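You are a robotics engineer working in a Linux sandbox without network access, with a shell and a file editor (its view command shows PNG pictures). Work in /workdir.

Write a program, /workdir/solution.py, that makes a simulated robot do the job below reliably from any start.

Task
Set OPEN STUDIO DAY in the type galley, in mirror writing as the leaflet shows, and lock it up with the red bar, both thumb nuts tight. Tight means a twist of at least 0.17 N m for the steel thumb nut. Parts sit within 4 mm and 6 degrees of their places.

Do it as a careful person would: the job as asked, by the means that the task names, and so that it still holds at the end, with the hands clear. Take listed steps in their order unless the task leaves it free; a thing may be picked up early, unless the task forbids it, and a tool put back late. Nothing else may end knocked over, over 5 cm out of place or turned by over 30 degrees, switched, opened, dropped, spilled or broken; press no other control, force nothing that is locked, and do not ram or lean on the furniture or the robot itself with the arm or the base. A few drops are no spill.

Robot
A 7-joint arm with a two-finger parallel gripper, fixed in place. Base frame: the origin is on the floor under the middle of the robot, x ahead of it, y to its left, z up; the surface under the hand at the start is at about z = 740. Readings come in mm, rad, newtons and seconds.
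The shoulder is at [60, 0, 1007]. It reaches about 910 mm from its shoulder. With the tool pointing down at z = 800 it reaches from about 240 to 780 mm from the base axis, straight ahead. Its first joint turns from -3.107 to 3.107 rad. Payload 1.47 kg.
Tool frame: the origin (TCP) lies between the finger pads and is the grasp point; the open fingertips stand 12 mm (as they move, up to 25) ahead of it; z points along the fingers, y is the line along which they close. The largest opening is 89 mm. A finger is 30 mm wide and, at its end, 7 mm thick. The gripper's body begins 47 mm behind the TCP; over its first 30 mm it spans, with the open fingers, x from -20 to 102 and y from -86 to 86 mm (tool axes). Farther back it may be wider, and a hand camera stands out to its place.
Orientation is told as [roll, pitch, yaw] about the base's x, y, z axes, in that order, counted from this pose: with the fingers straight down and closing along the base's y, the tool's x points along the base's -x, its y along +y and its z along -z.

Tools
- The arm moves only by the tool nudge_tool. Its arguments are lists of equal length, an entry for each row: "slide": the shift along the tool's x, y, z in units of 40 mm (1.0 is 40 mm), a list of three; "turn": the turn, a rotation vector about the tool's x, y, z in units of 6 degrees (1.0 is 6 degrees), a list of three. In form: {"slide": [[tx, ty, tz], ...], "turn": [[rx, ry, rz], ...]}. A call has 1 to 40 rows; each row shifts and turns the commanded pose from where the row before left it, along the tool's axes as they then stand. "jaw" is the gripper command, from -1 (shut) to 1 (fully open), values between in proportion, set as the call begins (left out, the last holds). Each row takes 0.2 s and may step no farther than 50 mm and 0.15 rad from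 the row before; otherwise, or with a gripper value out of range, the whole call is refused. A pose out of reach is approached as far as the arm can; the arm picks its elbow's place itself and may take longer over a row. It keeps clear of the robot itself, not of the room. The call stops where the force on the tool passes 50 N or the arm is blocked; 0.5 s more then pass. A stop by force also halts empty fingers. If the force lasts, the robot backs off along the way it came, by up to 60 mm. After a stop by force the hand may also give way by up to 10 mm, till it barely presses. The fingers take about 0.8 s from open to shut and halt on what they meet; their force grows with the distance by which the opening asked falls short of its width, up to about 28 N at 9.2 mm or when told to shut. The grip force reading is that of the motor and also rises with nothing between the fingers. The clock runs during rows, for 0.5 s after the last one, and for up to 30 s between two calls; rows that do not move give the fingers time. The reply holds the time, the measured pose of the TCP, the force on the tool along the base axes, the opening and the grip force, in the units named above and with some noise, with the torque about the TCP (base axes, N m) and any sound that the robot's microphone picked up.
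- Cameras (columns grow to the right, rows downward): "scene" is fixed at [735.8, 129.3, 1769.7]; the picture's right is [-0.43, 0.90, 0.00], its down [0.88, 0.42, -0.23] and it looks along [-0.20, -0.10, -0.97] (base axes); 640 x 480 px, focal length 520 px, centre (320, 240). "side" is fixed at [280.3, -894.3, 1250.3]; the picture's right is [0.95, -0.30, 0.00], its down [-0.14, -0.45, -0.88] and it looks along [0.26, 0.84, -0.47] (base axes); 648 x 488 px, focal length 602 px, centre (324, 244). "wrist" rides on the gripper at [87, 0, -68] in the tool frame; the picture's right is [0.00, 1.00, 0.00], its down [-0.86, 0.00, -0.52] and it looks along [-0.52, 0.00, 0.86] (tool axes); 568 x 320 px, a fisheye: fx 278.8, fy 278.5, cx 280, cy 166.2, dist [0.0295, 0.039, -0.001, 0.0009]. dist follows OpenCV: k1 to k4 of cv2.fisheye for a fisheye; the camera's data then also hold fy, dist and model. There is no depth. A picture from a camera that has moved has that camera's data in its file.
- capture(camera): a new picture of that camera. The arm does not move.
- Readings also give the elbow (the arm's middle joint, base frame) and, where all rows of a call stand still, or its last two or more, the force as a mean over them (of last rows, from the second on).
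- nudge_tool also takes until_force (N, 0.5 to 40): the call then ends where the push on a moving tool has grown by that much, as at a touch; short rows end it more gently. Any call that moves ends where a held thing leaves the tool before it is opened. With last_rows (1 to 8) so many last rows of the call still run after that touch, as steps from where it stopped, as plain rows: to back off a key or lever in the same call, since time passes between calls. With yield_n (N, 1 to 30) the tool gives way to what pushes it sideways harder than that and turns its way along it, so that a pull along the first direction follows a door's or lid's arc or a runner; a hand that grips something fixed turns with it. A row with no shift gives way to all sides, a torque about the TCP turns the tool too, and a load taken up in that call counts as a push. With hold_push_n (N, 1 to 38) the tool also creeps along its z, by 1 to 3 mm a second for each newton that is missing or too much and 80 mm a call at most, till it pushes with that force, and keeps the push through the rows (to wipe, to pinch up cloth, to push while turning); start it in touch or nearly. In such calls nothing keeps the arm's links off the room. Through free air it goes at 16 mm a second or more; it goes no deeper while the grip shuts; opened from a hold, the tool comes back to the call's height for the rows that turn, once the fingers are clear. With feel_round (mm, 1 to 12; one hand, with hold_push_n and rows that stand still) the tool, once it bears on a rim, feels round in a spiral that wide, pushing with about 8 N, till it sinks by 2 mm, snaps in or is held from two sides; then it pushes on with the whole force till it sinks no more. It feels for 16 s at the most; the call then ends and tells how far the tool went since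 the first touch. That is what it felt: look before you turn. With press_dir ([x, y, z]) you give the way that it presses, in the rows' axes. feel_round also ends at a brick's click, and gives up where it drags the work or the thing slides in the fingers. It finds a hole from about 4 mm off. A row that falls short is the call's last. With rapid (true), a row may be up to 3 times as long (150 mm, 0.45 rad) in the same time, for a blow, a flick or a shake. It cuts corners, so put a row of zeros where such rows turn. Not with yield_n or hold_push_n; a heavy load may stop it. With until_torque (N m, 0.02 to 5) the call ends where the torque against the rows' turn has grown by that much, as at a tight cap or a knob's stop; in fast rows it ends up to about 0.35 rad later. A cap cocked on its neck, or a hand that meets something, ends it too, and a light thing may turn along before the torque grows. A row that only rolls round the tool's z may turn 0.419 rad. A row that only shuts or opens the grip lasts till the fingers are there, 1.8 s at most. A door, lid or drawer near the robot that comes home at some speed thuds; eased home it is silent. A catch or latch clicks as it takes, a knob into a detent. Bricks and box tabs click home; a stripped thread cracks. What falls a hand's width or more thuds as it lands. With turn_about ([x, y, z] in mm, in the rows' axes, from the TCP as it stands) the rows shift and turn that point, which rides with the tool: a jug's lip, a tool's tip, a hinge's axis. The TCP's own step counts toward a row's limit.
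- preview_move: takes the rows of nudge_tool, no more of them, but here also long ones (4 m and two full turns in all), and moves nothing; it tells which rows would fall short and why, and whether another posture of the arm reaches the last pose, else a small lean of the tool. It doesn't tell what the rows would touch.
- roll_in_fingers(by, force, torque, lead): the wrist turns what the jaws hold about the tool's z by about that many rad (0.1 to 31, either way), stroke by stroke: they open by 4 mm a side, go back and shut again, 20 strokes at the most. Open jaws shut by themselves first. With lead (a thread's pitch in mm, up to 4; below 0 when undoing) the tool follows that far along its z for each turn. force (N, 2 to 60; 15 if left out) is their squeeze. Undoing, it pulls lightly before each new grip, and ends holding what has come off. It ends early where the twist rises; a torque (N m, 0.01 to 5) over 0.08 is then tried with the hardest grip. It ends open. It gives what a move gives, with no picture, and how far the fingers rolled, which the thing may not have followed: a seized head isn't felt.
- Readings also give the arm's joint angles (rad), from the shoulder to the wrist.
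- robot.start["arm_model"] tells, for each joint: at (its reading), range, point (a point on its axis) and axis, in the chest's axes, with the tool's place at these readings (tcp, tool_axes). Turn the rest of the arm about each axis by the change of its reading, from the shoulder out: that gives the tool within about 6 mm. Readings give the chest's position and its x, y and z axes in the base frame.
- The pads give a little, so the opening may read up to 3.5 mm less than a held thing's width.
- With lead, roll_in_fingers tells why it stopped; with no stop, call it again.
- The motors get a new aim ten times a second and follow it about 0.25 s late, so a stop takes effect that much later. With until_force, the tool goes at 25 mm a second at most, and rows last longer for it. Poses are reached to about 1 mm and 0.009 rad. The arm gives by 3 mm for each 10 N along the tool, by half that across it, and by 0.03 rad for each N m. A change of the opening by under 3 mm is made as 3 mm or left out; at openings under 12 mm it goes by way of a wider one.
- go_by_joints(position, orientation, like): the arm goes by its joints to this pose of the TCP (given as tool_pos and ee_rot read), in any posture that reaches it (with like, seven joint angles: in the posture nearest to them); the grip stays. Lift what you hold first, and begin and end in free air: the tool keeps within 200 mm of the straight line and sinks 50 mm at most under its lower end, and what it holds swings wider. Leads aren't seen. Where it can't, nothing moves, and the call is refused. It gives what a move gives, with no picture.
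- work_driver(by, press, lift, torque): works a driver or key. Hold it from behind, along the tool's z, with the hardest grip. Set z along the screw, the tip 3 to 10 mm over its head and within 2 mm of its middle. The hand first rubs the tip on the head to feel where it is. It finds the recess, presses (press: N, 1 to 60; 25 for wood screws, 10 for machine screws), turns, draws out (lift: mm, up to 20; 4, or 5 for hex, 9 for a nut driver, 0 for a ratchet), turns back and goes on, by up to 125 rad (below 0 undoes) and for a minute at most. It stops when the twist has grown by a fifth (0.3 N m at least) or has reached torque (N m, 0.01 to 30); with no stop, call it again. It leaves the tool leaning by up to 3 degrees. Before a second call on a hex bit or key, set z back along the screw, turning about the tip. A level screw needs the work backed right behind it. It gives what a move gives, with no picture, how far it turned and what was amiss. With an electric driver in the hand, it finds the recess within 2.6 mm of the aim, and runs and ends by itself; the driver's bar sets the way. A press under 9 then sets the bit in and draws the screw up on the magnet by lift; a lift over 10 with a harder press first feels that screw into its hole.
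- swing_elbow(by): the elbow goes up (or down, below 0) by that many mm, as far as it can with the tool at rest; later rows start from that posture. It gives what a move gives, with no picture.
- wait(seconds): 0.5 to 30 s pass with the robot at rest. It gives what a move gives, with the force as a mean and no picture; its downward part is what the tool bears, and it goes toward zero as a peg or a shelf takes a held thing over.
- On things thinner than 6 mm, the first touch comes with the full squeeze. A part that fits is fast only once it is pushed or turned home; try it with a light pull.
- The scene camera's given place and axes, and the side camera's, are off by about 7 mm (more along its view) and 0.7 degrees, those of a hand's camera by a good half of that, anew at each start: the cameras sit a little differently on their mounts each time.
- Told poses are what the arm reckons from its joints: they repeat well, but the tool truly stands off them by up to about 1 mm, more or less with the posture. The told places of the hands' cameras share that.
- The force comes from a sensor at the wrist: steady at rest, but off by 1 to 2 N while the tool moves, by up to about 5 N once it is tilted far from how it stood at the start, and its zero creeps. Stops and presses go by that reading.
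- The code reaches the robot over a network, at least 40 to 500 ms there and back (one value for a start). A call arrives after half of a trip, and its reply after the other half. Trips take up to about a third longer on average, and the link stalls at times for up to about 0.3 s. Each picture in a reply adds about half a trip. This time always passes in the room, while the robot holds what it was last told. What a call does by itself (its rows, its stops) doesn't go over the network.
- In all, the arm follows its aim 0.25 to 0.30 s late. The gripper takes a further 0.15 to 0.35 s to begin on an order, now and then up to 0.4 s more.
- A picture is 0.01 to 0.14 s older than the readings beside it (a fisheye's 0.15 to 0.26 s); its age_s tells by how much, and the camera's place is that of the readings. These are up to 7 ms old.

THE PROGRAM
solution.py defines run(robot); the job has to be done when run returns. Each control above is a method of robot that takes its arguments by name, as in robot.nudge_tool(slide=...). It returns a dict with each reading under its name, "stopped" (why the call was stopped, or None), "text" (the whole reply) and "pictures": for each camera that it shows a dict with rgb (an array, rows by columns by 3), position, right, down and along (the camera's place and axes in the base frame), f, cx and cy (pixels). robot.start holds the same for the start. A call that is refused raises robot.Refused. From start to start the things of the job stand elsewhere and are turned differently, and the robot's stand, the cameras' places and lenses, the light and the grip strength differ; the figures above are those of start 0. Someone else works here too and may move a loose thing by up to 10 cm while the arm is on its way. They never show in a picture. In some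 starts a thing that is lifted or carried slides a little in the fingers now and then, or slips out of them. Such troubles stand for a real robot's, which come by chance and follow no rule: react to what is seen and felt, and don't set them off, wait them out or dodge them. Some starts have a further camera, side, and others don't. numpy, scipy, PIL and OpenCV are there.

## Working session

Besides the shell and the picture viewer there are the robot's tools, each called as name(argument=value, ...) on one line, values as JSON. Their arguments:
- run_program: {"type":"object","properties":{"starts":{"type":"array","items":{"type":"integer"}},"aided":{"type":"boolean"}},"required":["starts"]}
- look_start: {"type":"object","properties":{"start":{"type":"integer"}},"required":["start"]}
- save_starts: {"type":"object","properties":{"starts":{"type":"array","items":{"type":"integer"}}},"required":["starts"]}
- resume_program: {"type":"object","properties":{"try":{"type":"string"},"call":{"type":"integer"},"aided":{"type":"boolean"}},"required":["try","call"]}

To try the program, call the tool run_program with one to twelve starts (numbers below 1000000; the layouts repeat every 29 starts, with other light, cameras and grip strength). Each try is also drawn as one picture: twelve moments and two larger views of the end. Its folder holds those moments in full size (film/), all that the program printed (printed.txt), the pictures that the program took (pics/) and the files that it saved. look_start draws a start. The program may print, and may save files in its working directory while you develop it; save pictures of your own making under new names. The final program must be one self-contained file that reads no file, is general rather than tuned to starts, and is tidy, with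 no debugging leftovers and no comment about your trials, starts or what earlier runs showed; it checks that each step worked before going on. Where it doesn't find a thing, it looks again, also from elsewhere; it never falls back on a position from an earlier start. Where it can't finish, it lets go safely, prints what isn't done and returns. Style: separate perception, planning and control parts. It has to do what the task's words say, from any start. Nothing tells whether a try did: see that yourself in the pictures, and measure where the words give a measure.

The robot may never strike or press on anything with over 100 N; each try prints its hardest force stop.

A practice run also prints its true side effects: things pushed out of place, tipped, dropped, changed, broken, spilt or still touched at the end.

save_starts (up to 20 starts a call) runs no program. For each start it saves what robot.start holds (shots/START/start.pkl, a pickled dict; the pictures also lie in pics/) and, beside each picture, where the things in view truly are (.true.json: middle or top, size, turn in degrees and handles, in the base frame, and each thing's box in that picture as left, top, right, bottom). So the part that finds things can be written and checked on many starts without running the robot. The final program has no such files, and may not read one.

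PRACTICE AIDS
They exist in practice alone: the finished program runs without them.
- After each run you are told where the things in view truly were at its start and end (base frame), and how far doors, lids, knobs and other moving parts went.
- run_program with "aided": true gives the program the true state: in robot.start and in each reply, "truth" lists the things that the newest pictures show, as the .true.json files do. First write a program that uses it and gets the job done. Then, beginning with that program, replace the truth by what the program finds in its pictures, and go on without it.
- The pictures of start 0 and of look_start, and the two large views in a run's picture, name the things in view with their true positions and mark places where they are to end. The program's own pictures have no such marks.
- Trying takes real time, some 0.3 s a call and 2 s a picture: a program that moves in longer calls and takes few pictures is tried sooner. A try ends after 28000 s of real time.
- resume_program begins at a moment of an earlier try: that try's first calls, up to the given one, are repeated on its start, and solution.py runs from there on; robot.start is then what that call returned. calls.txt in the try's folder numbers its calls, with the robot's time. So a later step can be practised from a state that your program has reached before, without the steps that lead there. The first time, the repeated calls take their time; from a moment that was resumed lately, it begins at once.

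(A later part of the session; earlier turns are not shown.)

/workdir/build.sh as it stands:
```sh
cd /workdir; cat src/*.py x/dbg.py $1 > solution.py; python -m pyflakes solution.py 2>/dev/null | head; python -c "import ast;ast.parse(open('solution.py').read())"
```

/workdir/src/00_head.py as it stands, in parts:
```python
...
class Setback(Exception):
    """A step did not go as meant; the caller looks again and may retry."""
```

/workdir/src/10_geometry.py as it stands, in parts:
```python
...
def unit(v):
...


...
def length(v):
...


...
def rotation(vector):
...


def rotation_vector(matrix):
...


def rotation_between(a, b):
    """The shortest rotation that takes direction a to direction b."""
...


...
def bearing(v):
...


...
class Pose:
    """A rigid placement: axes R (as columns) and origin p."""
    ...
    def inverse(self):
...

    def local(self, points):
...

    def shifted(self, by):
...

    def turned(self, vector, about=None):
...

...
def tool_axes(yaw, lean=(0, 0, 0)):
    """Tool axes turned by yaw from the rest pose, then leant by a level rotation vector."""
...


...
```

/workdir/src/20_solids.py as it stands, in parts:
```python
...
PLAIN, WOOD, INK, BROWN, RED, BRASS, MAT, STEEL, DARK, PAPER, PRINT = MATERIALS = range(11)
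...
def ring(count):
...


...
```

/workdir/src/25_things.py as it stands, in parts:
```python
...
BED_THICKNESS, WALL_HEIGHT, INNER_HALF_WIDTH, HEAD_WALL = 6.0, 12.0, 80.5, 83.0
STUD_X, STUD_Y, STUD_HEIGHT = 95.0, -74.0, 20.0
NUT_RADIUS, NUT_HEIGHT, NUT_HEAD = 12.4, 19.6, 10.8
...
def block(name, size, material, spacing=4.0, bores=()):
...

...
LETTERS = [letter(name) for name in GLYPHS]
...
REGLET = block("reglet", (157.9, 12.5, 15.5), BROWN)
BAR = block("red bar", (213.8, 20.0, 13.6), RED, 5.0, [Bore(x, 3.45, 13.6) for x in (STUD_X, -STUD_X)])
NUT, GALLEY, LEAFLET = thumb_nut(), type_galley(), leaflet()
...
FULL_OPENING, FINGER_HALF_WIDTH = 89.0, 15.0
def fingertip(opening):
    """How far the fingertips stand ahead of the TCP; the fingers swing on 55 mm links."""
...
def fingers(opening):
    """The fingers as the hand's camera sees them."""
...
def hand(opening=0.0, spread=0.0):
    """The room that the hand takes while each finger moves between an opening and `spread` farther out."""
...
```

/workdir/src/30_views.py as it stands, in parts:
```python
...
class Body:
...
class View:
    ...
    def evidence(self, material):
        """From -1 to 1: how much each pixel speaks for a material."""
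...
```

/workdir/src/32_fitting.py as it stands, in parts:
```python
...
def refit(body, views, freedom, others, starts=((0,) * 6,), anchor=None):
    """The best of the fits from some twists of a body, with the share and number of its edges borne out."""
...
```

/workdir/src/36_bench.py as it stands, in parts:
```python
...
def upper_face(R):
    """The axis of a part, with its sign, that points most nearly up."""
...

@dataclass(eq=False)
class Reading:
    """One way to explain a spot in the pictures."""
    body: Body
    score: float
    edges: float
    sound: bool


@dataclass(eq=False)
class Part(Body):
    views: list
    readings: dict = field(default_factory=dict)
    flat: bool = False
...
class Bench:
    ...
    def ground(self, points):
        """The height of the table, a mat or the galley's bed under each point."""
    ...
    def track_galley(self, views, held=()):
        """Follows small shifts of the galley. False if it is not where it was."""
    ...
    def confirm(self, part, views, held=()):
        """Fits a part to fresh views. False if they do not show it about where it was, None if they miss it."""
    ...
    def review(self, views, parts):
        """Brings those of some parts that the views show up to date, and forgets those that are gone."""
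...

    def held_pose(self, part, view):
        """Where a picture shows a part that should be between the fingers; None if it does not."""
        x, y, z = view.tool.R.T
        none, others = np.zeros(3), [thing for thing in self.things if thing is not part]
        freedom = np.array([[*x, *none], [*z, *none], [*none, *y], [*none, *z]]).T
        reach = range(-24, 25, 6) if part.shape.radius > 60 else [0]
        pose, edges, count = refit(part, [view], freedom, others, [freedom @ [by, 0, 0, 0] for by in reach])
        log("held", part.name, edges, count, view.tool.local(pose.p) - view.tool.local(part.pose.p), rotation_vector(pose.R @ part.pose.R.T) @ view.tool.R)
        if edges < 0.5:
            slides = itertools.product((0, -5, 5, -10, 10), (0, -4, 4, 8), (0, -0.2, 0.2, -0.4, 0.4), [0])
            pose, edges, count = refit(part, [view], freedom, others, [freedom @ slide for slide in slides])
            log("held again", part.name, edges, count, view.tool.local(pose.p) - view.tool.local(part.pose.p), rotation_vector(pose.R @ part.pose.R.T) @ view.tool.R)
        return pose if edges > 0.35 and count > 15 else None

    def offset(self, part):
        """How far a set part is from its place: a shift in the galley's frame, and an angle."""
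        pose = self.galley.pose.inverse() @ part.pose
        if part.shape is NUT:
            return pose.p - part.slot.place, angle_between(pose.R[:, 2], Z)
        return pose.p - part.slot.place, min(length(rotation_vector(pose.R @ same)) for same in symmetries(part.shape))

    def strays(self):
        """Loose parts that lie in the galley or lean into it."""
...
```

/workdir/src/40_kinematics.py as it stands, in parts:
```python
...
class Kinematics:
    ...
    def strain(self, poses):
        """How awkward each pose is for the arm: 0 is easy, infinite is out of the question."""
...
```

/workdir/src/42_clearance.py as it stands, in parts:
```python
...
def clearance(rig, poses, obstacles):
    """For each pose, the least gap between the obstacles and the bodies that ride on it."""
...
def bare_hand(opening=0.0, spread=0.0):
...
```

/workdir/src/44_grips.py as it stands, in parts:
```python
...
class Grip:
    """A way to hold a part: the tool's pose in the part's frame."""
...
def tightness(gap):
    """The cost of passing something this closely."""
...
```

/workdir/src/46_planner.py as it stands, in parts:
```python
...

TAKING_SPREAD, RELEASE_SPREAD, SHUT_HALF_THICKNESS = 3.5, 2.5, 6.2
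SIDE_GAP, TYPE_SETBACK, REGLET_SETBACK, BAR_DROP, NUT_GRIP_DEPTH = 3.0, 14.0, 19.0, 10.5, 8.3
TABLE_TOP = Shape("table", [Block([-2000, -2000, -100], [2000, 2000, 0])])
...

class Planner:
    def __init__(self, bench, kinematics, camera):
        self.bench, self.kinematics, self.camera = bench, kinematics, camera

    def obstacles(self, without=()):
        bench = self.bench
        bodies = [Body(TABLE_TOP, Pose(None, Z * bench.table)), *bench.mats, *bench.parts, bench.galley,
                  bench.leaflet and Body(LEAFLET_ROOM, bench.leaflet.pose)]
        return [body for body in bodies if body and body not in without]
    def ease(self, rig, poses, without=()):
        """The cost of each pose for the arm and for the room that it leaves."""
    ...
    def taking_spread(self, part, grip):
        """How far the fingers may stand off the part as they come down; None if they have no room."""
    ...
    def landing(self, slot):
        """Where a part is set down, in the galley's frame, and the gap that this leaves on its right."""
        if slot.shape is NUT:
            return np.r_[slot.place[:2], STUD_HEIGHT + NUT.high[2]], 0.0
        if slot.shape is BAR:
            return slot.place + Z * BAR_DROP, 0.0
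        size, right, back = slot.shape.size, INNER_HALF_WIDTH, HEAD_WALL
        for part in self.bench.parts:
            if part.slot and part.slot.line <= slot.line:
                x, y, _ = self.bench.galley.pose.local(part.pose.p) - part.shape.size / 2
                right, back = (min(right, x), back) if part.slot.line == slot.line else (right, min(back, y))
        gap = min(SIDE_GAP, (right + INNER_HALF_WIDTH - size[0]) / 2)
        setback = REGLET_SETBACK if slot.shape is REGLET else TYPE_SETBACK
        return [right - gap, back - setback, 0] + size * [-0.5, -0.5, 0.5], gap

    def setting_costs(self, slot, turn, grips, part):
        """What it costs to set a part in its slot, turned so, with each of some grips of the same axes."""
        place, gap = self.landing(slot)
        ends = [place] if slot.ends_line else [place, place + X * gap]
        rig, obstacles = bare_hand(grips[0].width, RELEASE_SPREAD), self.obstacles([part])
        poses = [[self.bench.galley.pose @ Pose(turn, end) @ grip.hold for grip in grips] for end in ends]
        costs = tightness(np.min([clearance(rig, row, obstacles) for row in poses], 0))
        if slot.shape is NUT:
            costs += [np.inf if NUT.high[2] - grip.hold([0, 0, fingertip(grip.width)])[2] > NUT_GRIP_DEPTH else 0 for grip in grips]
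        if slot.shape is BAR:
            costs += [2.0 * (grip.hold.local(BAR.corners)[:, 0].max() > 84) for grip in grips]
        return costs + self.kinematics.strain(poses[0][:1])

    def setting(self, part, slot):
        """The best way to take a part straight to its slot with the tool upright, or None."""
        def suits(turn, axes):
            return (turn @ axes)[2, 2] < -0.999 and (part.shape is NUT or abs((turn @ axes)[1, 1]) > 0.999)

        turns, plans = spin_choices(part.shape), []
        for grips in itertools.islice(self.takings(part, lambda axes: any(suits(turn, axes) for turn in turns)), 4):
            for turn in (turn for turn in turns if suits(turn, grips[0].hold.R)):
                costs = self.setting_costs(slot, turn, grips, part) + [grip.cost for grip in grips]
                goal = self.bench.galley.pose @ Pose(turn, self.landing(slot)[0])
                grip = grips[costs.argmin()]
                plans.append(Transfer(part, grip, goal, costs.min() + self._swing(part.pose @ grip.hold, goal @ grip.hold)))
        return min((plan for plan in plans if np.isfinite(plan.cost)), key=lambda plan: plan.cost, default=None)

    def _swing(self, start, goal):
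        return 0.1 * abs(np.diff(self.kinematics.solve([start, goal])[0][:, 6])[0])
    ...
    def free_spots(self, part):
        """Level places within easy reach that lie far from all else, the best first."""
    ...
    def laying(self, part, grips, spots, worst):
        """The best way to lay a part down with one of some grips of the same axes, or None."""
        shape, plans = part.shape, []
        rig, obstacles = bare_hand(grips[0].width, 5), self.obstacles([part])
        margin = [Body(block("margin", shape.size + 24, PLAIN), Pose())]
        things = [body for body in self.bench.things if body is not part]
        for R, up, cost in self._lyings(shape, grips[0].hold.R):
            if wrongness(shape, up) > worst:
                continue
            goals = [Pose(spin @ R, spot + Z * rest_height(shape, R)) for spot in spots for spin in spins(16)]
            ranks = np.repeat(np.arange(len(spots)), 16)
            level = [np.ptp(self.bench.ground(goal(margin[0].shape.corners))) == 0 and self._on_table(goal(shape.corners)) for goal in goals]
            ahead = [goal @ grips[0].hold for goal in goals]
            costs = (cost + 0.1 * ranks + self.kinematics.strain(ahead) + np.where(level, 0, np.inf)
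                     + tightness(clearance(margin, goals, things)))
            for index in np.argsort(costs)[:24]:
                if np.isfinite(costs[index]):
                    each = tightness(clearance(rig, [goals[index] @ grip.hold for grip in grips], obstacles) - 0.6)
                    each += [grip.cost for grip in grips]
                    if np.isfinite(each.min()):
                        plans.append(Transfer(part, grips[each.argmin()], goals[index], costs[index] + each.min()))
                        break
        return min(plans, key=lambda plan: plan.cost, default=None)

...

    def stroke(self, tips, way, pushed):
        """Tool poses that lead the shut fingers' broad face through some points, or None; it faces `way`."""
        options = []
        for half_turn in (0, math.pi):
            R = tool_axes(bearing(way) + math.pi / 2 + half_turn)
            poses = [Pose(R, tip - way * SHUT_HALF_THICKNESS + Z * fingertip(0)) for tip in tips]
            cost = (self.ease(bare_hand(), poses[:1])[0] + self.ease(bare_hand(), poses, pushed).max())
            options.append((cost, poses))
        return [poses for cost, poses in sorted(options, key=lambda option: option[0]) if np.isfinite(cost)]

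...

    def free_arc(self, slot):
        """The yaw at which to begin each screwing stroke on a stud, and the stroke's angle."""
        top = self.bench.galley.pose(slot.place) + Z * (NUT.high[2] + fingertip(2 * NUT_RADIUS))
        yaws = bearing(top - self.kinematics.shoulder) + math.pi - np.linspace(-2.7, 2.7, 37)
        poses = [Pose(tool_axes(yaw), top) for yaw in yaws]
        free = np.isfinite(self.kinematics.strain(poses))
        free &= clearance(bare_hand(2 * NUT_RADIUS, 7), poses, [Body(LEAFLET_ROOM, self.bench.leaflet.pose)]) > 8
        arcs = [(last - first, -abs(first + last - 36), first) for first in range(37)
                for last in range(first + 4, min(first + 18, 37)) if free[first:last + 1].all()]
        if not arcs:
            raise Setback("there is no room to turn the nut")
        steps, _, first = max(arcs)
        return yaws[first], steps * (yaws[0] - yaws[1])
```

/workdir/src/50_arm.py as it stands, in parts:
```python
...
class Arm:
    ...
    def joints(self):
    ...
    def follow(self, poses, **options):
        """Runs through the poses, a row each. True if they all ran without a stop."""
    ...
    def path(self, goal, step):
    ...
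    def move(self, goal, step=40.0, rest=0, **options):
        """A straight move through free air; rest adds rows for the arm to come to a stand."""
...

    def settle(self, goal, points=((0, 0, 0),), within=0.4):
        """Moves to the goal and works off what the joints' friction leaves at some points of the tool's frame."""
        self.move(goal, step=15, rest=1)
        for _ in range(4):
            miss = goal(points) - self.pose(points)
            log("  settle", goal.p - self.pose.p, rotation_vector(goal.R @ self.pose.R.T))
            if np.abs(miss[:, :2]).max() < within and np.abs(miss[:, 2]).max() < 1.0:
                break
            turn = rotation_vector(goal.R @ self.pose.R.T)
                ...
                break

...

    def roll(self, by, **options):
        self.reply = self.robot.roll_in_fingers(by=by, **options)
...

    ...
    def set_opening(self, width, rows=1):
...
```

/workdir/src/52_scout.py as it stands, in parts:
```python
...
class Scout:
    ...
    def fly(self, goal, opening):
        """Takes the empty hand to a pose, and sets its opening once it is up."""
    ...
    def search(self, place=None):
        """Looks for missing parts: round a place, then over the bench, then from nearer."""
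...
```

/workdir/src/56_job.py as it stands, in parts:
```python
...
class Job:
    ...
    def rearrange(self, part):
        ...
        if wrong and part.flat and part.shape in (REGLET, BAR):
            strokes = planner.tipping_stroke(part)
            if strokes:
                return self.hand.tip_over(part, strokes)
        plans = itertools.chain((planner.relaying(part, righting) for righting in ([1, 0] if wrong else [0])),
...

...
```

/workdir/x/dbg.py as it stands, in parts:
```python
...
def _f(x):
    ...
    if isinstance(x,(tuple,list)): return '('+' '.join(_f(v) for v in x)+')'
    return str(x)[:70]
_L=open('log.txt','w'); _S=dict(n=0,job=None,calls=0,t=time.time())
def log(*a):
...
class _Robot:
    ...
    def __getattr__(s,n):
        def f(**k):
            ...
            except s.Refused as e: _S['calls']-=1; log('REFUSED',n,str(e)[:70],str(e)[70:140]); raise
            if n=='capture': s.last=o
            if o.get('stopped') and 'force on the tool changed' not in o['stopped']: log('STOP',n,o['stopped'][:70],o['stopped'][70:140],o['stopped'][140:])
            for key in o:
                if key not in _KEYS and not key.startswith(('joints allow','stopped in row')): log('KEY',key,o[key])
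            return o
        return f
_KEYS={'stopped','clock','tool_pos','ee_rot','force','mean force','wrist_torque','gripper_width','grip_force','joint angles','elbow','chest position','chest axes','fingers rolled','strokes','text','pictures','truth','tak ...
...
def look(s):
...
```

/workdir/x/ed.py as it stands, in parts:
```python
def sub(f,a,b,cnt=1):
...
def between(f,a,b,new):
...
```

```bash
cd /workdir && python - <<'E'
import sys; sys.path.insert(0,'x')
from ed import *
between('36_bench.py','    def held_pose','    def offset','''    def held_pose(self, part, view):
        """Where a picture shows a part that should be between the fingers; None if it does not.

        One picture tells little about distance, so the part counts as having slid only on clear evidence.
        """
        x, y, z = view.tool.R.T
        none, others = np.zeros(3), [thing for thing in self.things if thing is not part]
        freedom = np.array([[*x, *none], [*z, *none], [*none, *y], [*none, *z]]).T
        firmness = 1 / np.array([0.8, 3.0, 0.06, 0.01]) ** 2
        pose, edges, count = refit(part, [view], freedom, others, anchor=(part.pose, 10 * firmness))
        tilt = 3 / part.shape.radius
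        for slides, hold in ((itertools.product([0], (0, 3, 6), (0, -tilt, tilt), [0]), 2.0),
                             (itertools.product((0, -5, 5, -10, 10), (0, -4, 4, 8), np.arange(-3, 4) * 1.5 * tilt, [0]), 0.05)):
            slid = refit(part, [view], freedom, others, [freedom @ slide for slide in slides], (part.pose, hold * firmness))
            log("held", part.name, edges, "slid", slid[1], count, view.tool.local(slid[0].p) - view.tool.local(part.pose.p), rotation_vector(slid[0].R @ part.pose.R.T) @ view.tool.R)
            if slid[1] > edges + 0.05:
                pose, edges, count = slid
            if edges > 0.42:
                break
        return pose if edges > 0.33 and count > 15 else None

''')
between('50_arm.py','    def settle','    def roll','''    def feel(self, goal, force, step=2.0):
        """Moves to the goal unless the tool touches something. True if it got there."""
        return self.follow(self.path(goal, step) + [goal], until_force=force)

    def settle(self, goal, points, force, within=0.45):
        """Comes down onto the goal till some points of the tool's frame are over theirs. False at a touch.

        The joints' friction leaves a like error after each like approach, so the aim can allow for it.
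        """
        aim = goal
        for _ in range(4):
            self.move(aim.shifted(Z * 5), step=15)
            if not self.feel(aim, force):
                return False
            log("  settle", goal.p - self.pose.p, rotation_vector(goal.R @ self.pose.R.T), np.abs(goal(points) - self.pose(points))[:, :2].max())
            if np.abs(goal(points) - self.pose(points))[:, :2].max() < within:
                break
            aim = aim.shifted(0.8 * (goal.p - self.pose.p)).turned(0.8 * rotation_vector(goal.R @ self.pose.R.T))
        return True

''')
between('46_planner.py','    def stroke(','    def free_arc','''    def stroke(self, tips, way, opening, pushed):
        """Strokes that lead the fingers' narrow sides through some points; these sides face `way`."""
        options, rig = [], bare_hand(opening)
        for half_turn in (0, math.pi):
            R = tool_axes(bearing(way) + half_turn)
            poses = [Pose(R, tip - way * FINGER_HALF_WIDTH + Z * fingertip(opening)) for tip in tips]
            options.append(Stroke(poses, opening, self.ease(rig, poses[:1])[0] + self.ease(rig, poses, pushed).max()))
        return [option for option in options if np.isfinite(option.cost)]

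    def closing_stroke(self, part):
        """A stroke that pushes a set part, and what stands behind it, up to the head of the galley."""
        galley, size = self.bench.galley.pose, part.shape.size
        pushed = [other for other in self.bench.parts if other.slot]
        front = min(galley.local(other.corners)[:, 1].min() for other in pushed)
        x = galley.local(part.pose.p)[0]
        tips = galley([[x, front - 5, 6], [x, part.slot.place[1] - size[1] / 2 + 2.5, 6]])
        return cheapest(self.stroke(tips, galley.R[:, 1], 70 if part.shape is REGLET else 0, pushed))

    def tipping_stroke(self, part):
        """A stroke that rolls a long part from its side onto its foot."""
        size, up, strokes = part.shape.size, upper_face(part.pose.R), []
        high, broad = size @ np.abs(up), size @ np.abs(np.cross(up, X))
        things = [body for body in self.bench.things if body is not part]
        for way in (side * unit(np.cross(Z, part.pose.R[:, 0])) for side in (1, -1)):
            pivot, arm = part.pose.p + way * broad / 2 - Z * high / 2, Z * (high - 3) - way * broad
            room = Body(block("room", (size[0] + 10, broad + 2 * high + 10, 4), PLAIN), Pose())
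            floor = Pose(rotation(Z * bearing(part.pose.R[:, 0])), pivot + way * (high - broad / 2) + Z * 3)
            if clearance([room], [floor], things)[0] > 0 and np.ptp(self.bench.ground(floor(room.shape.corners))) == 0:
                turns = np.linspace(0, math.atan2(broad, high) + 0.4, 14)
                tips = [pivot + arm - 4 * way, *(pivot + rotation(np.cross(Z, way) * turn) @ arm for turn in turns)]
                strokes += self.stroke(tips, way, 40, [part])
        return cheapest(strokes)

''')
sub('46_planner.py','''class Planner:''','''@dataclass(eq=False)
class Stroke:
    """Push something by leading the fingers, at an opening, through some poses."""
    poses: list
    opening: float
    cost: float


def cheapest(plans):
    return min((plan for plan in plans if np.isfinite(plan.cost)), key=lambda plan: plan.cost, default=None)


class Planner:''')
sub('46_planner.py',"return min((plan for plan in plans if np.isfinite(plan.cost)), key=lambda plan: plan.cost, default=None)\n\n    def _swing","return cheapest(plans)\n\n    def _swing")
sub('46_planner.py',"return min(plans, key=lambda plan: plan.cost, default=None)","return cheapest(plans)")
sub('46_planner.py',"TAKING_SPREAD, RELEASE_SPREAD, SHUT_HALF_THICKNESS = 3.5, 2.5, 6.2","TAKING_SPREAD, RELEASE_SPREAD = 3.5, 2.5")
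sub('46_planner.py',"SIDE_GAP, TYPE_SETBACK, REGLET_SETBACK, BAR_DROP, NUT_GRIP_DEPTH = 3.0, 14.0, 19.0, 10.5, 8.3","SIDE_GAP, LETTER_SETBACK, SPACING_SETBACK, BAR_DROP, NUT_GRIP_DEPTH = 3.0, 14.0, 20.0, 10.0, 8.3")
sub('46_planner.py',"setback = REGLET_SETBACK if slot.shape is REGLET else TYPE_SETBACK","setback = LETTER_SETBACK if slot.shape in LETTERS else SPACING_SETBACK")
E
cat > src/54_hand.py <<'E'
# =============================================================================
# Control: handling the parts
# =============================================================================

STANDOFF, HOVER = 42.0, 29.0
TOUCH, SIDE_PUSH, PUSH = 3.0, 2.7, 3.5
NUT_TORQUE, NUT_LEAD = 0.28, 1.0


class Hand:
    """Takes, carries, sets and pushes parts, and checks each step by sight and touch."""

    def __init__(self, arm, scout):
        self.arm, self.scout, self.bench, self.planner = arm, scout, scout.bench, scout.planner
        self.part = self.grip = None

    # ---- taking and carrying

    def take(self, part, grip):
        arm, planner = self.arm, self.planner
        opening = grip.width + 2 * (planner.taking_spread(part, grip) or TAKING_SPREAD)
        self.scout.fly(part.pose @ grip.hold @ Pose(None, -STANDOFF * Z), opening)
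        expected = part.pose
        if not self.bench.confirm(part, [self.scout.look()]):
            self._lose(part, f"the {part.name} is not where it was")
        if length(part.pose.p - expected.p) > 5 or planner.taking_spread(part, grip) is None:
            raise Setback(f"the {part.name} has shifted")
        goal = part.pose @ grip.hold
        arm.move(goal @ Pose(None, -(STANDOFF - 12) * Z), step=8)
        if not arm.feel(goal, TOUCH + 1, step=3):
            self._withdraw()
            self._lose(part, "the fingers met something on the way down")
        hold = part.pose.inverse() @ arm.pose
        arm.set_opening(0)
        log("gripped", part.name, arm.opening, grip.width, arm.force, hold.p)
        if abs(arm.opening - grip.width + 0.5) > 2.6:
            arm.set_opening(max(opening, arm.opening + 5))
            self._withdraw()
            self._lose(part, f"the fingers did not close on the {part.name} as they should")
        self.part, self.grip = part, Grip(self._centred(hold, grip.hold), arm.opening)
        self._track()

    @staticmethod
    def _centred(hold, planned):
        """The hold once the closing fingers have squared the part and drawn it to their middle."""
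        R = rotation_between(hold.R[:, 1], planned.R[:, 1]) @ hold.R
        return Pose(R, hold.p - R[:, 1] * (hold.p @ R[:, 1]))

    def _withdraw(self):
        self.arm.move(self.arm.aim @ Pose(None, -STANDOFF * Z), step=10, rest=1)

    def _lose(self, part, why):
        """Forgets a part, so that it is searched for anew."""
        self.part = None
        self.bench.parts.remove(part)
        raise Setback(why, part.pose.p)

    def _track(self):
        """Moves the model of the held part with the tool, or gives it up if it has left the fingers."""
        self.part.pose = self.arm.pose @ self.grip.hold.inverse()
        if self.arm.opening < self.grip.width - 3 or "left" in (self.arm.reply["stopped"] or ""):
            self._lose(self.part, f"the {self.part.name} slipped out")

    def carry(self, goal):
        """Takes the held part to a pose."""
        rig = [*bare_hand(self.grip.width), Body(self.part.shape, self.grip.hold.inverse())]
        route = self.planner.route(self.arm.aim, goal @ self.grip.hold, rig, [self.part])
        for pose in route:
            self._move(pose, step=12 if length((pose.p - self.arm.aim.p)[:2]) < 1 else 30, rest=pose is route[-1])

    def _move(self, pose, **options):
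        try:
            self.arm.move(pose, **options)
        finally:
            self._track()

    def _feel(self, shift, force=TOUCH, step=2.0):
        """Shifts the held part unless it touches something. True if it went all the way."""
        free = self.arm.feel(self.arm.aim.shifted(shift), force, step)
        self._track()
        return free

    def look_in_hand(self):
        """Measures how the part now sits in the fingers. Gives the view, or None if it shows no such part."""
        view = self.scout.look()
        pose = self.bench.held_pose(self.part, view)
        if pose is None:
            return None
        self.part.pose, self.grip.hold = pose, pose.inverse() @ view.tool
        return view

    def release(self, spread):
        self.arm.set_opening(self.grip.width + 2 * spread + 0.6)
        self.part = None
        self._withdraw()

    # ---- laying a part down

    def lay_down(self, goal):
        """Lays the held part down on the bench, and finds it again there."""
        above = goal.shifted(Z * 12)
        self.carry(above)
        rig = bare_hand(self.grip.width, 5)
        if self.look_in_hand() and clearance(rig, [goal @ self.grip.hold], self.planner.obstacles([self.part]))[0] > 0:
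            self._move(above @ self.grip.hold, step=10)
        self._put(20)

    def let_go(self):
        """Frees the hand of what it holds, on a free place if there is one."""
        plan = self.planner.laying(self.part, [self.grip], self.planner.free_spots(self.part), 2)
        if plan:
            self.lay_down(plan.goal)
        else:
            self._put(120)

    def _put(self, reach):
        part = self.part
        self._feel(-Z * reach)
        self.release(5)
        self.bench.parts.remove(part)
        self.scout.search(part.pose.p)

    # ---- setting a part in the galley

    def _over(self, turn, place, height):
        """The held part's pose with its foot at a height over a place in the galley."""
        return self.bench.galley.pose @ Pose(turn, np.r_[place[:2], height + self.part.shape.high[2]])

    def _height(self):
        """How high the held part's foot is over the galley's bed."""
        return self.bench.galley.pose.local(self.part.pose.p)[2] - self.part.shape.high[2]

    def _sight(self, slot, turn):
        """Looks afresh at the held part and the galley under it. Gives the landing place and the gap beside it."""
        name, view = self.part.name, self.look_in_hand()
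        if not view:
            raise Setback(f"the {name} does not sit in the fingers as it should")
        if not self.bench.track_galley([view]):
            raise Setback("the galley has been moved", self.bench.galley.pose.p)
        room = self.planner.setting_room(self.part, slot, turn, [self.grip])[0]
        log("room", room)
        if room < -0.3:
            raise Setback(f"the {name} has slid too far in the fingers")
        return self.planner.landing(slot)

    def _descend(self, turn, place, start, end, exact=False):
        """Lowers the held part over a place from one height to another. True if it touched nothing."""
        tool = self._over(turn, place, start) @ self.grip.hold
        if not exact:
            self._move(tool, step=8)
        elif not self.arm.settle(tool, self.grip.hold.local(self.part.shape.corners), TOUCH):
            self._track()
            return False
        return self._feel(Z * (end - start), step=1.5 if exact else 2.0)

    def _rise(self, height):
        self._move(self.arm.aim.shifted(Z * (height - self._height())), step=8, rest=1)

    def _pack(self, reach):
        """Pushes the held part sideways against what stands to its right."""
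        right = self.bench.galley.pose.R[:, 0]
        self._feel(right * reach, SIDE_PUSH, step=0.6)
        log("packed", self.bench.galley.pose.local(self.part.pose.p), self.arm.force, self.arm.reply["stopped"])
        self._move(self.arm.aim.shifted(right * ((self.arm.pose.p - self.arm.aim.p) @ right - 0.8)))

    def _seat(self, part, slot, place, turn):
        part.slot, part.flat, part.pose = slot, True, self.bench.galley.pose @ Pose(turn, place)

    def set_type(self, slot, turn):
        """Sets a letter, quad or reglet a little short of its line, close against what stands to its right."""
        part, bench = self.part, self.bench
        self.carry(self._over(turn, self.planner.landing(slot)[0], HOVER))
        for attempt in range(6):
            place, gap = self._sight(slot, turn)
            if slot.shape is REGLET:
                aside = 0.9 * (-1) ** attempt * ((attempt + 1) // 2)
                self._descend(turn, place + X * aside, WALL_HEIGHT + 2.5, -3, exact=True)
            else:
                aside = SIDE_GAP + 0.7 * attempt
                if self._descend(turn, place + X * (gap - aside), HOVER, WALL_HEIGHT + 3 if slot.ends_line else 2):
                    self._pack(aside + 1.5 + 2 * max(0, 1.2 - gap))
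                    self._feel(-Z * (self._height() + 3), step=1.5)
            log("down", part.name, self._height(), bench.galley.pose.local(part.pose.p) - place, gap, self.arm.reply["stopped"])
            if self._height() < 3:
                break
            self._rise(HOVER)
        else:
            raise Setback(f"the {part.name} does not go down into the galley")
        place[:2] = bench.galley.pose.local(part.pose.p)[:2]
        self.release(RELEASE_SPREAD)
        self._seat(part, slot, place, turn)
        view = self.scout.look()
        bench.track_galley([view])
        bench.review([view], [other for other in bench.parts if other.slot and other.slot.line == slot.line])
        log("set", part.name, *(self.bench.offset(part) if part in self.bench.parts else ["LOST"]))

    def set_bar(self, slot, turn):
        """Threads the bar over both studs, and lets it slide down them."""
        part = self.part
        self.carry(self._over(turn, slot.place, HOVER))
        for aside in [np.zeros(3), *ring(4) * 0.8, *ring(6) * 1.5]:
            self._sight(slot, turn)
            self._descend(turn, slot.place + aside, STUD_HEIGHT + 2.5, BAR_DROP, exact=True)
            log("thread", self._height(), self.bench.galley.pose.local(self.part.pose.p) - slot.place, self.arm.reply["stopped"])
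            if self._height() < BAR_DROP + 2:
                break
            self._rise(HOVER)
        else:
            raise Setback("the red bar does not go over the studs")
        self.release(RELEASE_SPREAD)
        self._seat(part, slot, slot.place, turn)

    def screw_on(self, slot):
        """Sets the held nut on its stud and turns it until it is tight."""
        arm, part, galley = self.arm, self.part, self.bench.galley
        yaw, stroke = self.planner.free_arc(slot)
        turn = galley.pose.R.T @ tool_axes(yaw) @ self.grip.hold.R.T
        turn = rotation_between(turn[:, 2], Z) @ turn
        self.carry(self._over(turn, slot.place, HOVER))
        self._sight(slot, turn)
        self._descend(turn, slot.place, STUD_HEIGHT + 3, STUD_HEIGHT - 4, exact=True)
        log("nut down", self._height(), self.bench.galley.pose.local(self.part.pose.p) - slot.place, self.grip.hold.p, self.arm.reply["stopped"])
        self.part, total = None, 0.0
        self._seat(part, slot, slot.place, turn)
        while total < 60:
            before = arm.joints[6]
            total += arm.roll(stroke, force=15, torque=NUT_TORQUE, lead=NUT_LEAD)
            log("rolled", total, arm.reply["strokes"], arm.reply["stopped"], self.bench.galley.pose.local(arm.pose.p), before, arm.joints[6], arm.opening, arm.reply["wrist_torque"])
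            if arm.reply["stopped"]:
                break
            rise = max(0, STUD_HEIGHT - BAR.size[2] - total * NUT_LEAD / math.tau)
            tips = self.bench.galley.pose(slot.place) + Z * (rise + NUT.high[2] - 7.5)
            arm.move(Pose(tool_axes(yaw), tips + Z * fingertip(2 * NUT_RADIUS)), rest=1)
        self._withdraw()

    # ---- strokes with the fingers' sides

    def _begin(self, stroke):
        start = stroke.poses[0]
        self.scout.fly(start.shifted(Z * 28), stroke.opening)
        if not self.arm.feel(start, TOUCH + 1, step=3):
            self._withdraw()
            raise Setback("the fingers met something on the way down", start.p)

    def close_up(self, part):
        """Pushes a set part, and the line behind it, up toward the head of the galley."""
        arm, bench, stroke = self.arm, self.bench, self.planner.closing_stroke(part)
        if not stroke:
            raise Setback("there is no room for the fingers", part.pose.p)
        self._begin(stroke)
        end, way = stroke.poses[-1], bench.galley.pose.R[:, 1]
        if (end.p - arm.aim.p) @ way < 7 or arm.feel(end.shifted(-6 * way), PUSH):
            arm.feel(end, PUSH, step=0.6)
        log("pushed", part.name, (end.p - arm.pose.p) @ way, arm.force, arm.reply["stopped"])
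        arm.move(arm.aim.shifted(-4 * way), step=4)
        for other in bench.parts:
            if other is part or (other.slot and other.slot.line < part.slot.line):
                other.pose = other.pose.shifted(-way * bench.offset(other)[0][1])

    def tip_over(self, part, stroke):
        """Rolls a long part onto its foot with the fingertips."""
        self._begin(stroke)
        self.arm.follow(stroke.poses[1:], until_force=5)
        self._withdraw()
        self.bench.parts.remove(part)
        self.scout.search(part.pose.p)


E
python - <<'E'
import sys; sys.path.insert(0,'/workdir/x')
from ed import *
between('46_planner.py','    def setting_costs','        if slot.shape is NUT:\n            costs','''    def setting_room(self, part, slot, turn, grips):
        """The hand's least clearance as it sets a part in its slot, turned so, with each of some like grips."""
        place, gap = self.landing(slot)
        ends = [place] if slot.ends_line else [place, place + X * gap]
        rig, obstacles = bare_hand(grips[0].width, RELEASE_SPREAD), self.obstacles([part])
        return np.min([clearance(rig, [self.bench.galley.pose @ Pose(turn, end) @ grip.hold for grip in grips], obstacles)
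                       for end in ends], 0)

    def setting_costs(self, slot, turn, grips, part):
        costs = tightness(self.setting_room(part, slot, turn, grips))
''')
sub('46_planner.py',"return costs + self.kinematics.strain(poses[0][:1])","return costs + self.kinematics.strain([self.bench.galley.pose @ Pose(turn, self.landing(slot)[0]) @ grips[0].hold])")
sub('56_job.py','''            strokes = planner.tipping_stroke(part)
            if strokes:
                return self.hand.tip_over(part, strokes)''','''            stroke = planner.tipping_stroke(part)
            if stroke:
                return self.hand.tip_over(part, stroke)''')
sub('/workdir/x/dbg.py',"            if n=='capture': s.last=o\n","""            if n=='capture': s.last=o
            else:
                j=_S['job']; g=j and j.bench.galley
                _C.write(f"{_S['calls']} {o['clock']:.0f} {n[:5]} {_f(np.array(o['tool_pos']))} g{_f(g.pose.local(o['tool_pos'])) if g else ''} r{_f(np.array(o['ee_rot']))} f{_f(np.array(o['force']))} t{_f(np.array(o['wrist_torque']))} w{o['gripper_width']} j{_f(np.array(o['joint angles']))} n{len(k.get('slide',[]))} {[q for q in o if q.startswith('stopped in')] or ''}\\n"); _C.flush()
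""")
sub('/workdir/x/dbg.py',"_L=open('log.txt','w');","_L=open('log.txt','w'); _C=open('moves.txt','w');")
sub('/workdir/x/dbg.py',"return str(x)[:70]","return 'TOUCH' if 'force on the tool changed' in str(x) else str(x)[:70]")
E
bash build.sh; python -m pyflakes --version
```

```text
python3.13: No module named pyflakes
```

run_program(starts=[0,1], aided=true)

```text
start 0: the program ran to its end; ended at 2993 s after 1845 calls; force stops 0; side effects: none; picture: runs/015_start0/film.png
truly, at the start (base frame, mm): type galley middle [624.0, -93.0, 753.0], turned -87.0 degrees; wood letter o sort middle [532.0, 168.0, 761.0], turned -152.0 degrees; wood letter p sort middle [720.0, 186.0, 761.0], turned 125.0 degrees; wood letter e sort middle [662.0, 75.0, 761.0], turned -60.0 degrees; wood letter n sort middle [570.0, 106.0, 761.0], turned -66.0 degrees; narrow spacing quad middle [463.0, -169.0, 748.0], turned -86.0 degrees; wood reglet middle [451.0, 163.0, 757.0], turned -90.0 degrees; wood letter s sort middle [537.0, 296.0, 761.0], turned 113.0 degrees; wood letter t sort middle [475.0, 36.0, 756.0], turned 108.0 degrees; wood letter u sort middle [604.0, 159.0, 761.0], turned -92.0 degrees; wood letter d sort middle [680.0, 295.0, 761.0], turned -86.0 degrees; wood letter i sort middle [712.0, -425.0, 761.0], turned -6.0 degrees; wood letter o sort middle [731.0, -261.0, 761.0], turned -61.0 degrees; wood reglet middle [545.0, -335.0, 757.0], turned -90.0 degrees; wood letter d sort middle [703.0, -363.0, 761.0], turned -88.0 degrees; wood letter a sort middle [604.0, 227.0, 761.0], turned -93.0 degrees
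truly, at the end (base frame, mm): type galley middle [624.0, -93.0, 753.0], turned -87.0 degrees; wood letter o sort middle [649.0, -58.0, 758.0], turned 129.0 degrees; wood letter p sort middle [672.0, -125.0, 758.0], turned -87.0 degrees; wood letter e sort middle [671.0, -99.0, 758.0], turned -87.0 degrees; wood letter n sort middle [573.0, -63.0, 758.0], turned -128.0 degrees; narrow spacing quad middle [463.0, -169.0, 748.0], turned -86.0 degrees; wood reglet middle [451.0, 163.0, 757.0], turned -90.0 degrees; wood letter s sort middle [537.0, 296.0, 761.0], turned 113.0 degrees; wood letter t sort middle [475.0, 36.0, 756.0], turned 108.0 degrees; wood letter u sort middle [604.0, 159.0, 761.0], turned -92.0 degrees; wood letter d sort middle [680.0, 295.0, 761.0], turned -86.0 degrees; wood letter i sort middle [712.0, -425.0, 761.0], turned -6.0 degrees; wood letter o sort middle [674.0, -155.0, 758.0], turned -87.0 degrees; wood reglet middle [545.0, -335.0, 757.0], turned -90.0 degrees; wood letter d sort middle [703.0, -363.0, 761.0], turned -88.0 degrees; wood letter a sort middle [604.0, 227.0, 761.0], turned -93.0 degrees
Setback: the O slipped out.
Setback: the O slipped out.
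Setback: the N does not go down into the galley.
Setback: the N does not go down into the galley.
Setback: the N does not go down into the galley.
Setback: the N does not go down into the galley.
Setback: the N does not go down into the galley.
Setback: the N does not go down into the galley.
Setback: the N does not go down into the galley.
Setback: the N slipped out.

start 1: the program ran to its end; ended at 1630 s after 674 calls; force stops 0; side effects: none; picture: runs/015_start1/film.png
truly, at the start (base frame, mm): type galley middle [484.0, -160.0, 753.0], turned 2.0 degrees; wood letter o sort middle [558.0, 57.0, 761.0], turned -89.0 degrees; wood letter p sort middle [479.0, 256.0, 761.0], turned -1.0 degrees; wood letter e sort middle [505.0, 45.0, 761.0], turned 18.0 degrees; wood letter n sort middle [682.0, 115.0, 759.0], turned -117.0 degrees; narrow spacing quad middle [569.0, -334.0, 757.0], turned -86.0 degrees; wood reglet middle [386.0, 114.0, 757.0], turned -51.0 degrees; wood letter s sort middle [553.0, 261.0, 761.0], turned -93.0 degrees; wood letter t sort middle [571.0, 134.0, 761.0], turned -147.0 degrees; wood letter u sort middle [416.0, 6.0, 757.0], turned -93.0 degrees; wood letter d sort middle [638.0, 275.0, 761.0], turned 89.0 degrees; wood letter i sort middle [658.0, -514.0, 761.0], turned 75.0 degrees; wood letter o sort middle [696.0, -311.0, 758.0], turned 126.0 degrees; wood reglet middle [479.0, -367.0, 757.0], turned 87.0 degrees; wood letter d sort middle [621.0, -405.0, 761.0], turned 180.0 degrees; wood letter a sort middle [537.0, 208.0, 761.0], turned 87.0 degrees
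truly, at the end (base frame, mm): type galley middle [483.0, -160.0, 753.0], turned 1.0 degrees; wood letter o sort middle [546.0, -96.0, 758.0], turned 1.0 degrees; wood letter p sort middle [516.0, -96.0, 758.0], turned 1.0 degrees; wood letter e sort middle [490.0, -97.0, 758.0], turned 1.0 degrees; wood letter n sort middle [462.0, -98.0, 758.0], turned -179.0 degrees; narrow spacing quad middle [424.0, -98.0, 754.0], turned 1.0 degrees; wood reglet middle [482.0, -123.0, 754.0], turned -179.0 degrees; wood letter s sort middle [548.0, -148.0, 758.0], turned -179.0 degrees; wood letter t sort middle [522.0, -149.0, 758.0], turned 1.0 degrees; wood letter u sort middle [494.0, -150.0, 758.0], turned 1.0 degrees; wood letter d sort middle [465.0, -150.0, 758.0], turned 1.0 degrees; wood letter i sort middle [443.0, -151.0, 758.0], turned 1.0 degrees; wood letter o sort middle [420.0, -151.0, 758.0], turned -179.0 degrees; wood reglet middle [483.0, -176.0, 754.0], turned -179.0 degrees; wood letter d sort middle [549.0, -201.0, 758.0], turned 1.0 degrees; wood letter a sort middle [517.0, -202.0, 758.0], turned 1.0 degrees
Setback: the U is not where it was.
```

```bash
cd /workdir && grep -v "view \|confirm" runs/015_start1/log.txt | tail -95 | cut -c1-170
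```

```text
522 1006 room 0.141
524 1009   settle [-1.02 0.32 0.56] [-0.001 0.001 -0.003] 1.09
526 1011   settle [0.38 -0.38 -0.141] [-0.002 -0.001 0.006] 0.87
528 1014   settle [-0.22 0.122 0.46] [0.007 0.001 -0.003] 0.60
530 1016   settle [0.178 0.122 -0.141] [-0.004 0.005 -0.003] 0.47
531 1018 thread 14.39 [0.021 -0.30 14.39] TOUCH
533 1020 held red bar 0.67 slid 0.67 73.00 [0.051 0.000 -0.157] [0.000 0.004 -0.000]
533 1020 room -0.041
535 1023   settle [-0.63 0.42 0.23] [-0.004 0.001 -0.004] 0.73
537 1025   settle [-0.134 -0.38 0.33] [0.004 0.004 0.005] 0.66
539 1028   settle [-0.23 0.122 -0.171] [0.003 0.001 -0.003] 0.47
541 1030   settle [0.066 -0.078 -0.071] [-0.005 -0.005 0.006] 0.65
542 1032 thread 15.49 [0.57 -0.110 15.49] TOUCH
544 1034 held red bar 0.66 slid 0.66 73.00 [0.125 0.000 0.031] [0.000 -0.003 -0.001]
544 1034 room -0.015
546 1037   settle [-0.39 -0.184 0.41] [0.003 0.001 -0.004] 0.72
548 1039   settle [-0.39 0.116 0.31] [0.003 -0.001 0.005] 0.87
550 1042   settle [-0.191 -0.084 0.011] [-0.009 0.003 -0.004] 0.94
552 1044   settle [1.11 0.22 -0.49] [-0.000 0.004 0.004] 1.08
553 1046 thread 14.72 [-0.71 0.69 14.72] TOUCH
555 1048 held red bar 0.64 slid 0.64 73.00 [0.065 -0.000 -0.120] [-0.000 -0.000 -0.000]
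555 1048 room -0.093
557 1050   settle [-0.068 0.105 0.23] [-0.000 0.003 -0.002] 0.29
558 1053 thread 10.90 [-0.42 0.36 10.90] None
563 1064 == slot 18 nut [425.04 232.81 758.37] 0.82
569 1076 gripped nut 24.80 24.80 [0.020 0.090 -0.140] [0.125 -0.98 26.03]
573 1083 held nut 0.73 slid 0.73 63.00 [-0.053 -0.000 -0.159] [-0.000 0.002 0.000]
573 1083 room 7.52
575 1086   settle [0.32 -0.36 0.32] [0.005 0.002 -0.001] 0.30
576 1087 nut down 20.08 [-0.055 0.23 6.38] [0.51 -0.56 25.84] TOUCH
577 1095 rolled 2.55 2 None [94.78 -72.27 56.58] -1.03 1.23 38.00 (-0.020 -0.040 -0.020)
579 1109 rolled 5.10 2 None [95.05 -73.77 55.98] -1.10 1.20 38.00 (-0.050 0.030 -0.010)
581 1122 rolled 7.64 2 None [95.24 -73.88 56.18] -1.13 1.19 38.00 (-0.050 0.060 -0.010)
583 1136 rolled 10.19 2 None [95.24 -73.88 54.98] -1.13 1.18 37.60 (-0.010 0.030 -0.020)
585 1149 rolled 12.74 2 None [95.14 -74.18 55.28] -1.14 1.18 37.60 (-0.040 0.000 -0.010)
587 1163 rolled 15.29 2 None [94.34 -74.26 54.68] -1.14 1.18 37.60 (-0.020 0.030 -0.010)
589 1176 rolled 17.84 2 None [95.36 -73.08 54.28] -1.15 1.18 37.60 (-0.030 -0.020 -0.020)
591 1189 rolled 20.38 2 None [94.95 -73.77 53.38] -1.16 1.17 38.00 (-0.070 -0.030 -0.010)
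593 1203 rolled 22.93 2 None [94.95 -73.57 53.48] -1.16 1.16 38.00 (-0.060 -0.010 -0.010)
595 1216 rolled 25.48 2 None [95.05 -73.67 53.08] -1.15 1.17 38.00 (-0.060 -0.020 0.000)
597 1230 rolled 28.03 2 None [95.05 -73.67 52.88] -1.16 1.17 37.60 (-0.070 -0.030 -0.010)
599 1243 rolled 30.58 2 None [95.05 -73.67 52.38] -1.16 1.16 37.60 (-0.060 0.020 -0.010)
601 1256 rolled 33.12 2 None [95.06 -73.17 52.48] -1.15 1.16 37.60 (-0.050 -0.010 -0.020)
603 1270 rolled 35.67 2 None [94.94 -73.87 51.78] -1.15 1.16 37.60 (-0.060 0.000 -0.010)
605 1283 rolled 38.22 2 None [95.27 -72.88 51.88] -1.16 1.17 37.60 (-0.070 0.010 0.000)
607 1288 STOP roll_in_fingers the twist at the wrist rose to the torque asked for  
607 1303 rolled 38.85 2 the twist at the wrist rose to the torque asked for [95.57 -72.68 51.98] -1.16 -0.98 37.60 (-0.050 -0.010 -0.010)
615 1317 == slot 19 nut [380.15 -440.56 759.88] 0.85
616 1317 KEY out of reach, approached as far as the arm can row 1
622 1334 gripped nut 24.40 24.80 [0.24 0.110 0.42] [0.79 -0.53 26.14]
626 1339 held nut 0.83 slid 0.86 62.00 [-0.20 -0.000 0.74] [0.000 0.026 -0.000]
626 1339 room 11.42
628 1342   settle [0.071 0.61 0.80] [-0.004 0.003 0.001] 0.54
630 1344   settle [-0.129 0.61 0.30] [0.007 -0.001 0.001] 0.87
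632 1347   settle [0.37 -0.39 0.20] [-0.004 0.002 0.001] 0.54
634 1349   settle [0.27 0.71 -0.196] [-0.000 -0.004 -0.001] 0.72
635 1351 nut down 21.10 [0.130 -0.21 7.40] [0.76 0.50 26.63] TOUCH
636 1359 rolled 2.55 2 None [-93.69 -73.34 57.08] -1.15 1.37 37.60 (-0.010 0.020 0.000)
638 1372 rolled 5.10 2 None [-93.88 -72.64 57.38] -1.20 1.33 37.60 (-0.030 0.010 -0.020)
640 1386 rolled 7.64 2 None [-94.40 -73.72 56.98] -1.21 1.32 38.00 (0.010 -0.010 -0.010)
642 1399 rolled 10.19 2 None [-94.72 -74.22 56.68] -1.21 1.32 38.00 (0.000 0.020 -0.010)
644 1413 rolled 12.74 2 None [-94.30 -73.43 56.68] -1.21 1.31 38.00 (0.000 -0.010 -0.020)
646 1426 rolled 15.29 2 None [-94.92 -74.31 54.18] -1.21 1.31 38.00 (-0.020 0.020 -0.010)
648 1439 rolled 17.84 2 None [-93.99 -73.13 53.78] -1.22 1.30 37.60 (0.040 -0.010 -0.010)
650 1453 rolled 20.38 2 None [-94.18 -72.83 53.38] -1.22 1.31 37.60 (0.060 0.010 -0.010)
652 1466 rolled 22.93 2 None [-94.39 -73.12 53.68] -1.23 1.29 37.60 (0.020 0.000 -0.010)
654 1480 rolled 25.48 2 None [-94.50 -73.42 53.18] -1.21 1.31 38.00 (0.020 0.000 -0.010)
656 1493 rolled 28.03 2 None [-94.61 -73.92 53.08] -1.23 1.30 38.00 (0.020 0.010 -0.010)
658 1507 rolled 30.58 2 None [-94.90 -73.61 52.48] -1.23 1.29 38.00 (0.000 0.010 -0.010)
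660 1520 rolled 33.12 2 None [-95.00 -73.61 51.98] -1.22 1.29 38.00 (-0.020 0.030 -0.010)
662 1534 rolled 35.67 2 None [-94.69 -73.32 51.68] -1.23 1.29 37.60 (0.010 -0.030 -0.010)
664 1566 rolled 38.22 4 None [-94.90 -73.41 51.18] -1.21 0.75 37.00 (-0.010 0.010 -0.010)
666 1589 rolled 40.77 3 None [-95.00 -73.61 51.18] -1.23 1.32 38.00 (-0.020 0.000 -0.010)
668 1594 STOP roll_in_fingers the twist at the wrist rose to the torque asked for  
668 1618 rolled 41.96 4 the twist at the wrist rose to the torque asked for [-95.20 -73.41 51.08] -1.22 0.082 37.60 (-0.010 -0.030 -0.010)
674 1630 END red bar [0.095 -1.23 0.000] 0.005
674 1630 END narrow quad [-0.139 0.25 0.000] 0.006
674 1630 END reglet [-0.43 -0.106 0.000] 0.001
674 1630 END reglet [-0.66 -1.88 0.000] 0.004
674 1630 END Y [0.72 -1.54 0.000] 0.034
674 1630 END P [0.63 1.18 0.000] 0.017
674 1630 END D [0.53 -1.07 0.000] 0.037
674 1630 END T [0.33 -0.97 0.000] 0.001
674 1630 END A [0.49 -1.44 0.000] 0.001
674 1630 END O [1.16 1.62 0.000] 0.003
674 1630 END D [0.64 -1.37 0.000] 0.010
674 1630 END E [0.012 1.22 0.000] 0.001
674 1630 END S [-0.170 -0.92 0.000] 0.005
674 1630 END nut [-0.31 -0.96 -0.000] 0.000
674 1630 END N [0.58 1.04 0.000] 0.007
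674 1630 END U [0.040 -1.06 0.000] 0.011
674 1630 END I [-0.48 -1.26 0.000] 0.016
674 1630 END O [0.35 -1.12 0.000] 0.005
674 1630 END nut [1.21 2.12 -0.000] 0.000
674 1630 DONE real 2548.50 cpu 88.35
```

```bash
cd /workdir && grep -v "view " runs/015_start0/log.txt | head -60 | cut -c1-200; grep -c . runs/015_start0/log.txt
```

```text
25 36 SURVEY table 740.00 mount [84.83 -2.11 -66.64] missing {} real 88.20
25 36 == slot 0 O [532.07 167.85 760.50] 0.85
28 72 confirm O True 0.78 103.50 0.74 1547.81 (0.030 0.006)
31 80 gripped O 40.00 40.00 [0.27 0.180 -0.26] [3.55 -0.050 20.80]
33 81 STOP nudge_tool stopped in row 12: the held thing left the tool; the commanded pose is  now the measured one 
33 84 PRINT Setback: the O slipped out.
40 100 confirm E True 0.77 279.00 0.65 4278.87 (0.48 0.004)
40 100 confirm N True 0.68 204.00 0.69 3580.54 (0.78 0.000)
51 114 KEY out of reach, approached as far as the arm can row 1
54 118 KEY out of reach, approached as far as the arm can row 1
62 130 confirm red bar True 0.86 442.00 0.88 13760.26 (0.143 0.000)
62 130 confirm wide quad True 0.77 195.00 0.59 8626.23 (0.077 0.005)
62 130 confirm narrow quad True 0.78 171.50 0.64 6071.84 (0.25 0.001)
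62 130 confirm reglet True 0.83 332.00 0.47 7567.68 (0.48 0.000)
62 130 confirm reglet True 0.77 271.00 0.62 6640.00 (0.23 0.001)
62 130 confirm Y True 0.82 280.00 0.61 5258.61 (0.28 0.002)
62 130 confirm T False 0.69 234.00 0.67 4123.97 (0.24 0.010)
62 130 confirm D True 0.71 314.50 0.60 5102.37 (0.162 0.003)
62 130 confirm U True 0.70 306.00 0.67 5010.61 (0.173 0.003)
62 130 confirm E True 0.70 278.50 0.62 4244.22 (0.61 0.003)
62 130 confirm O False 0.71 305.50 0.65 5441.04 (0.155 0.002)
62 130 confirm D True 0.82 197.50 0.61 3094.34 (0.098 0.002)
62 130 confirm S True 0.78 291.00 0.64 5028.83 (0.189 0.003)
62 130 confirm A True 0.77 198.50 0.69 3538.99 (0.23 0.009)
62 130 confirm P True 0.74 278.00 0.67 4948.85 (0.175 0.001)
62 130 confirm N True 0.64 315.00 0.66 6225.13 (0.75 0.002)
62 130 confirm I True 0.76 138.00 0.58 1467.83 (0.052 0.007)
62 130 confirm nut True 0.73 144.00 0.174 1232.83 (0.019 0.198)
62 130 confirm nut True 0.61 123.50 0.024 1046.83 (0.66 0.27)
67 142 KEY out of reach, approached as far as the arm can row 1
70 145 KEY out of reach, approached as far as the arm can row 1
73 149 KEY out of reach, approached as far as the arm can row 1
78 158 KEY out of reach, approached as far as the arm can row 1
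81 162 KEY out of reach, approached as far as the arm can row 1
84 166 KEY out of reach, approached as far as the arm can row 1
118 219 confirm red bar True 0.77 424.50 0.88 14037.32 (0.46 0.000)
118 219 confirm wide quad True 0.77 208.00 0.61 9170.49 (0.185 0.002)
118 219 confirm narrow quad True 0.79 166.00 0.68 6122.23 (0.46 0.001)
118 219 confirm reglet True 0.86 306.00 0.48 8228.53 (0.23 0.002)
118 219 confirm reglet True 0.86 277.50 0.58 6759.42 (0.39 0.000)
118 219 confirm Y True 0.73 266.00 0.77 5408.35 (0.34 0.005)
118 219 confirm T False 0.69 233.00 0.39 4075.27 (0.43 0.013)
118 219 confirm D True 0.69 316.50 0.64 4928.06 (0.23 0.002)
118 219 confirm U True 0.65 301.50 0.68 5418.21 (0.21 0.001)
118 219 confirm E True 0.69 272.50 0.65 4018.27 (0.23 0.000)
118 219 confirm O False 0.73 304.00 0.66 5185.99 (0.137 0.004)
118 219 confirm D True 0.74 314.00 0.47 4672.65 (0.37 0.004)
118 219 confirm S True 0.75 282.50 0.48 4272.40 (0.127 0.005)
118 219 confirm A True 0.70 305.50 0.72 5897.54 (0.22 0.004)
118 219 confirm P True 0.69 259.00 0.68 4146.51 (0.44 0.003)
118 219 confirm N True 0.73 337.50 0.66 5327.05 (0.165 0.007)
118 219 confirm I True 0.80 194.00 0.59 2308.36 (0.30 0.005)
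118 219 confirm nut True 0.76 218.00 0.119 2128.92 (0.199 0.083)
118 219 confirm nut True 0.72 213.00 0.154 1865.42 (0.83 0.095)
126 246 == slot 0 O [609.22 -3.62 770.71] 0.78
129 252 confirm O False 0.63 101.50 0.71 1552.13 (0.102 0.008)
132 259 gripped O 40.00 40.00 [0.44 0.23 -0.120] [-2.57 1.43 19.82]
134 261 STOP nudge_tool stopped in row 5: the held thing left the tool; the commanded pose is  now the measured one 
134 262 PRINT Setback: the O slipped out.
141 278 confirm E True 0.76 195.50 0.60 3070.96 (0.43 0.016)
1769
```

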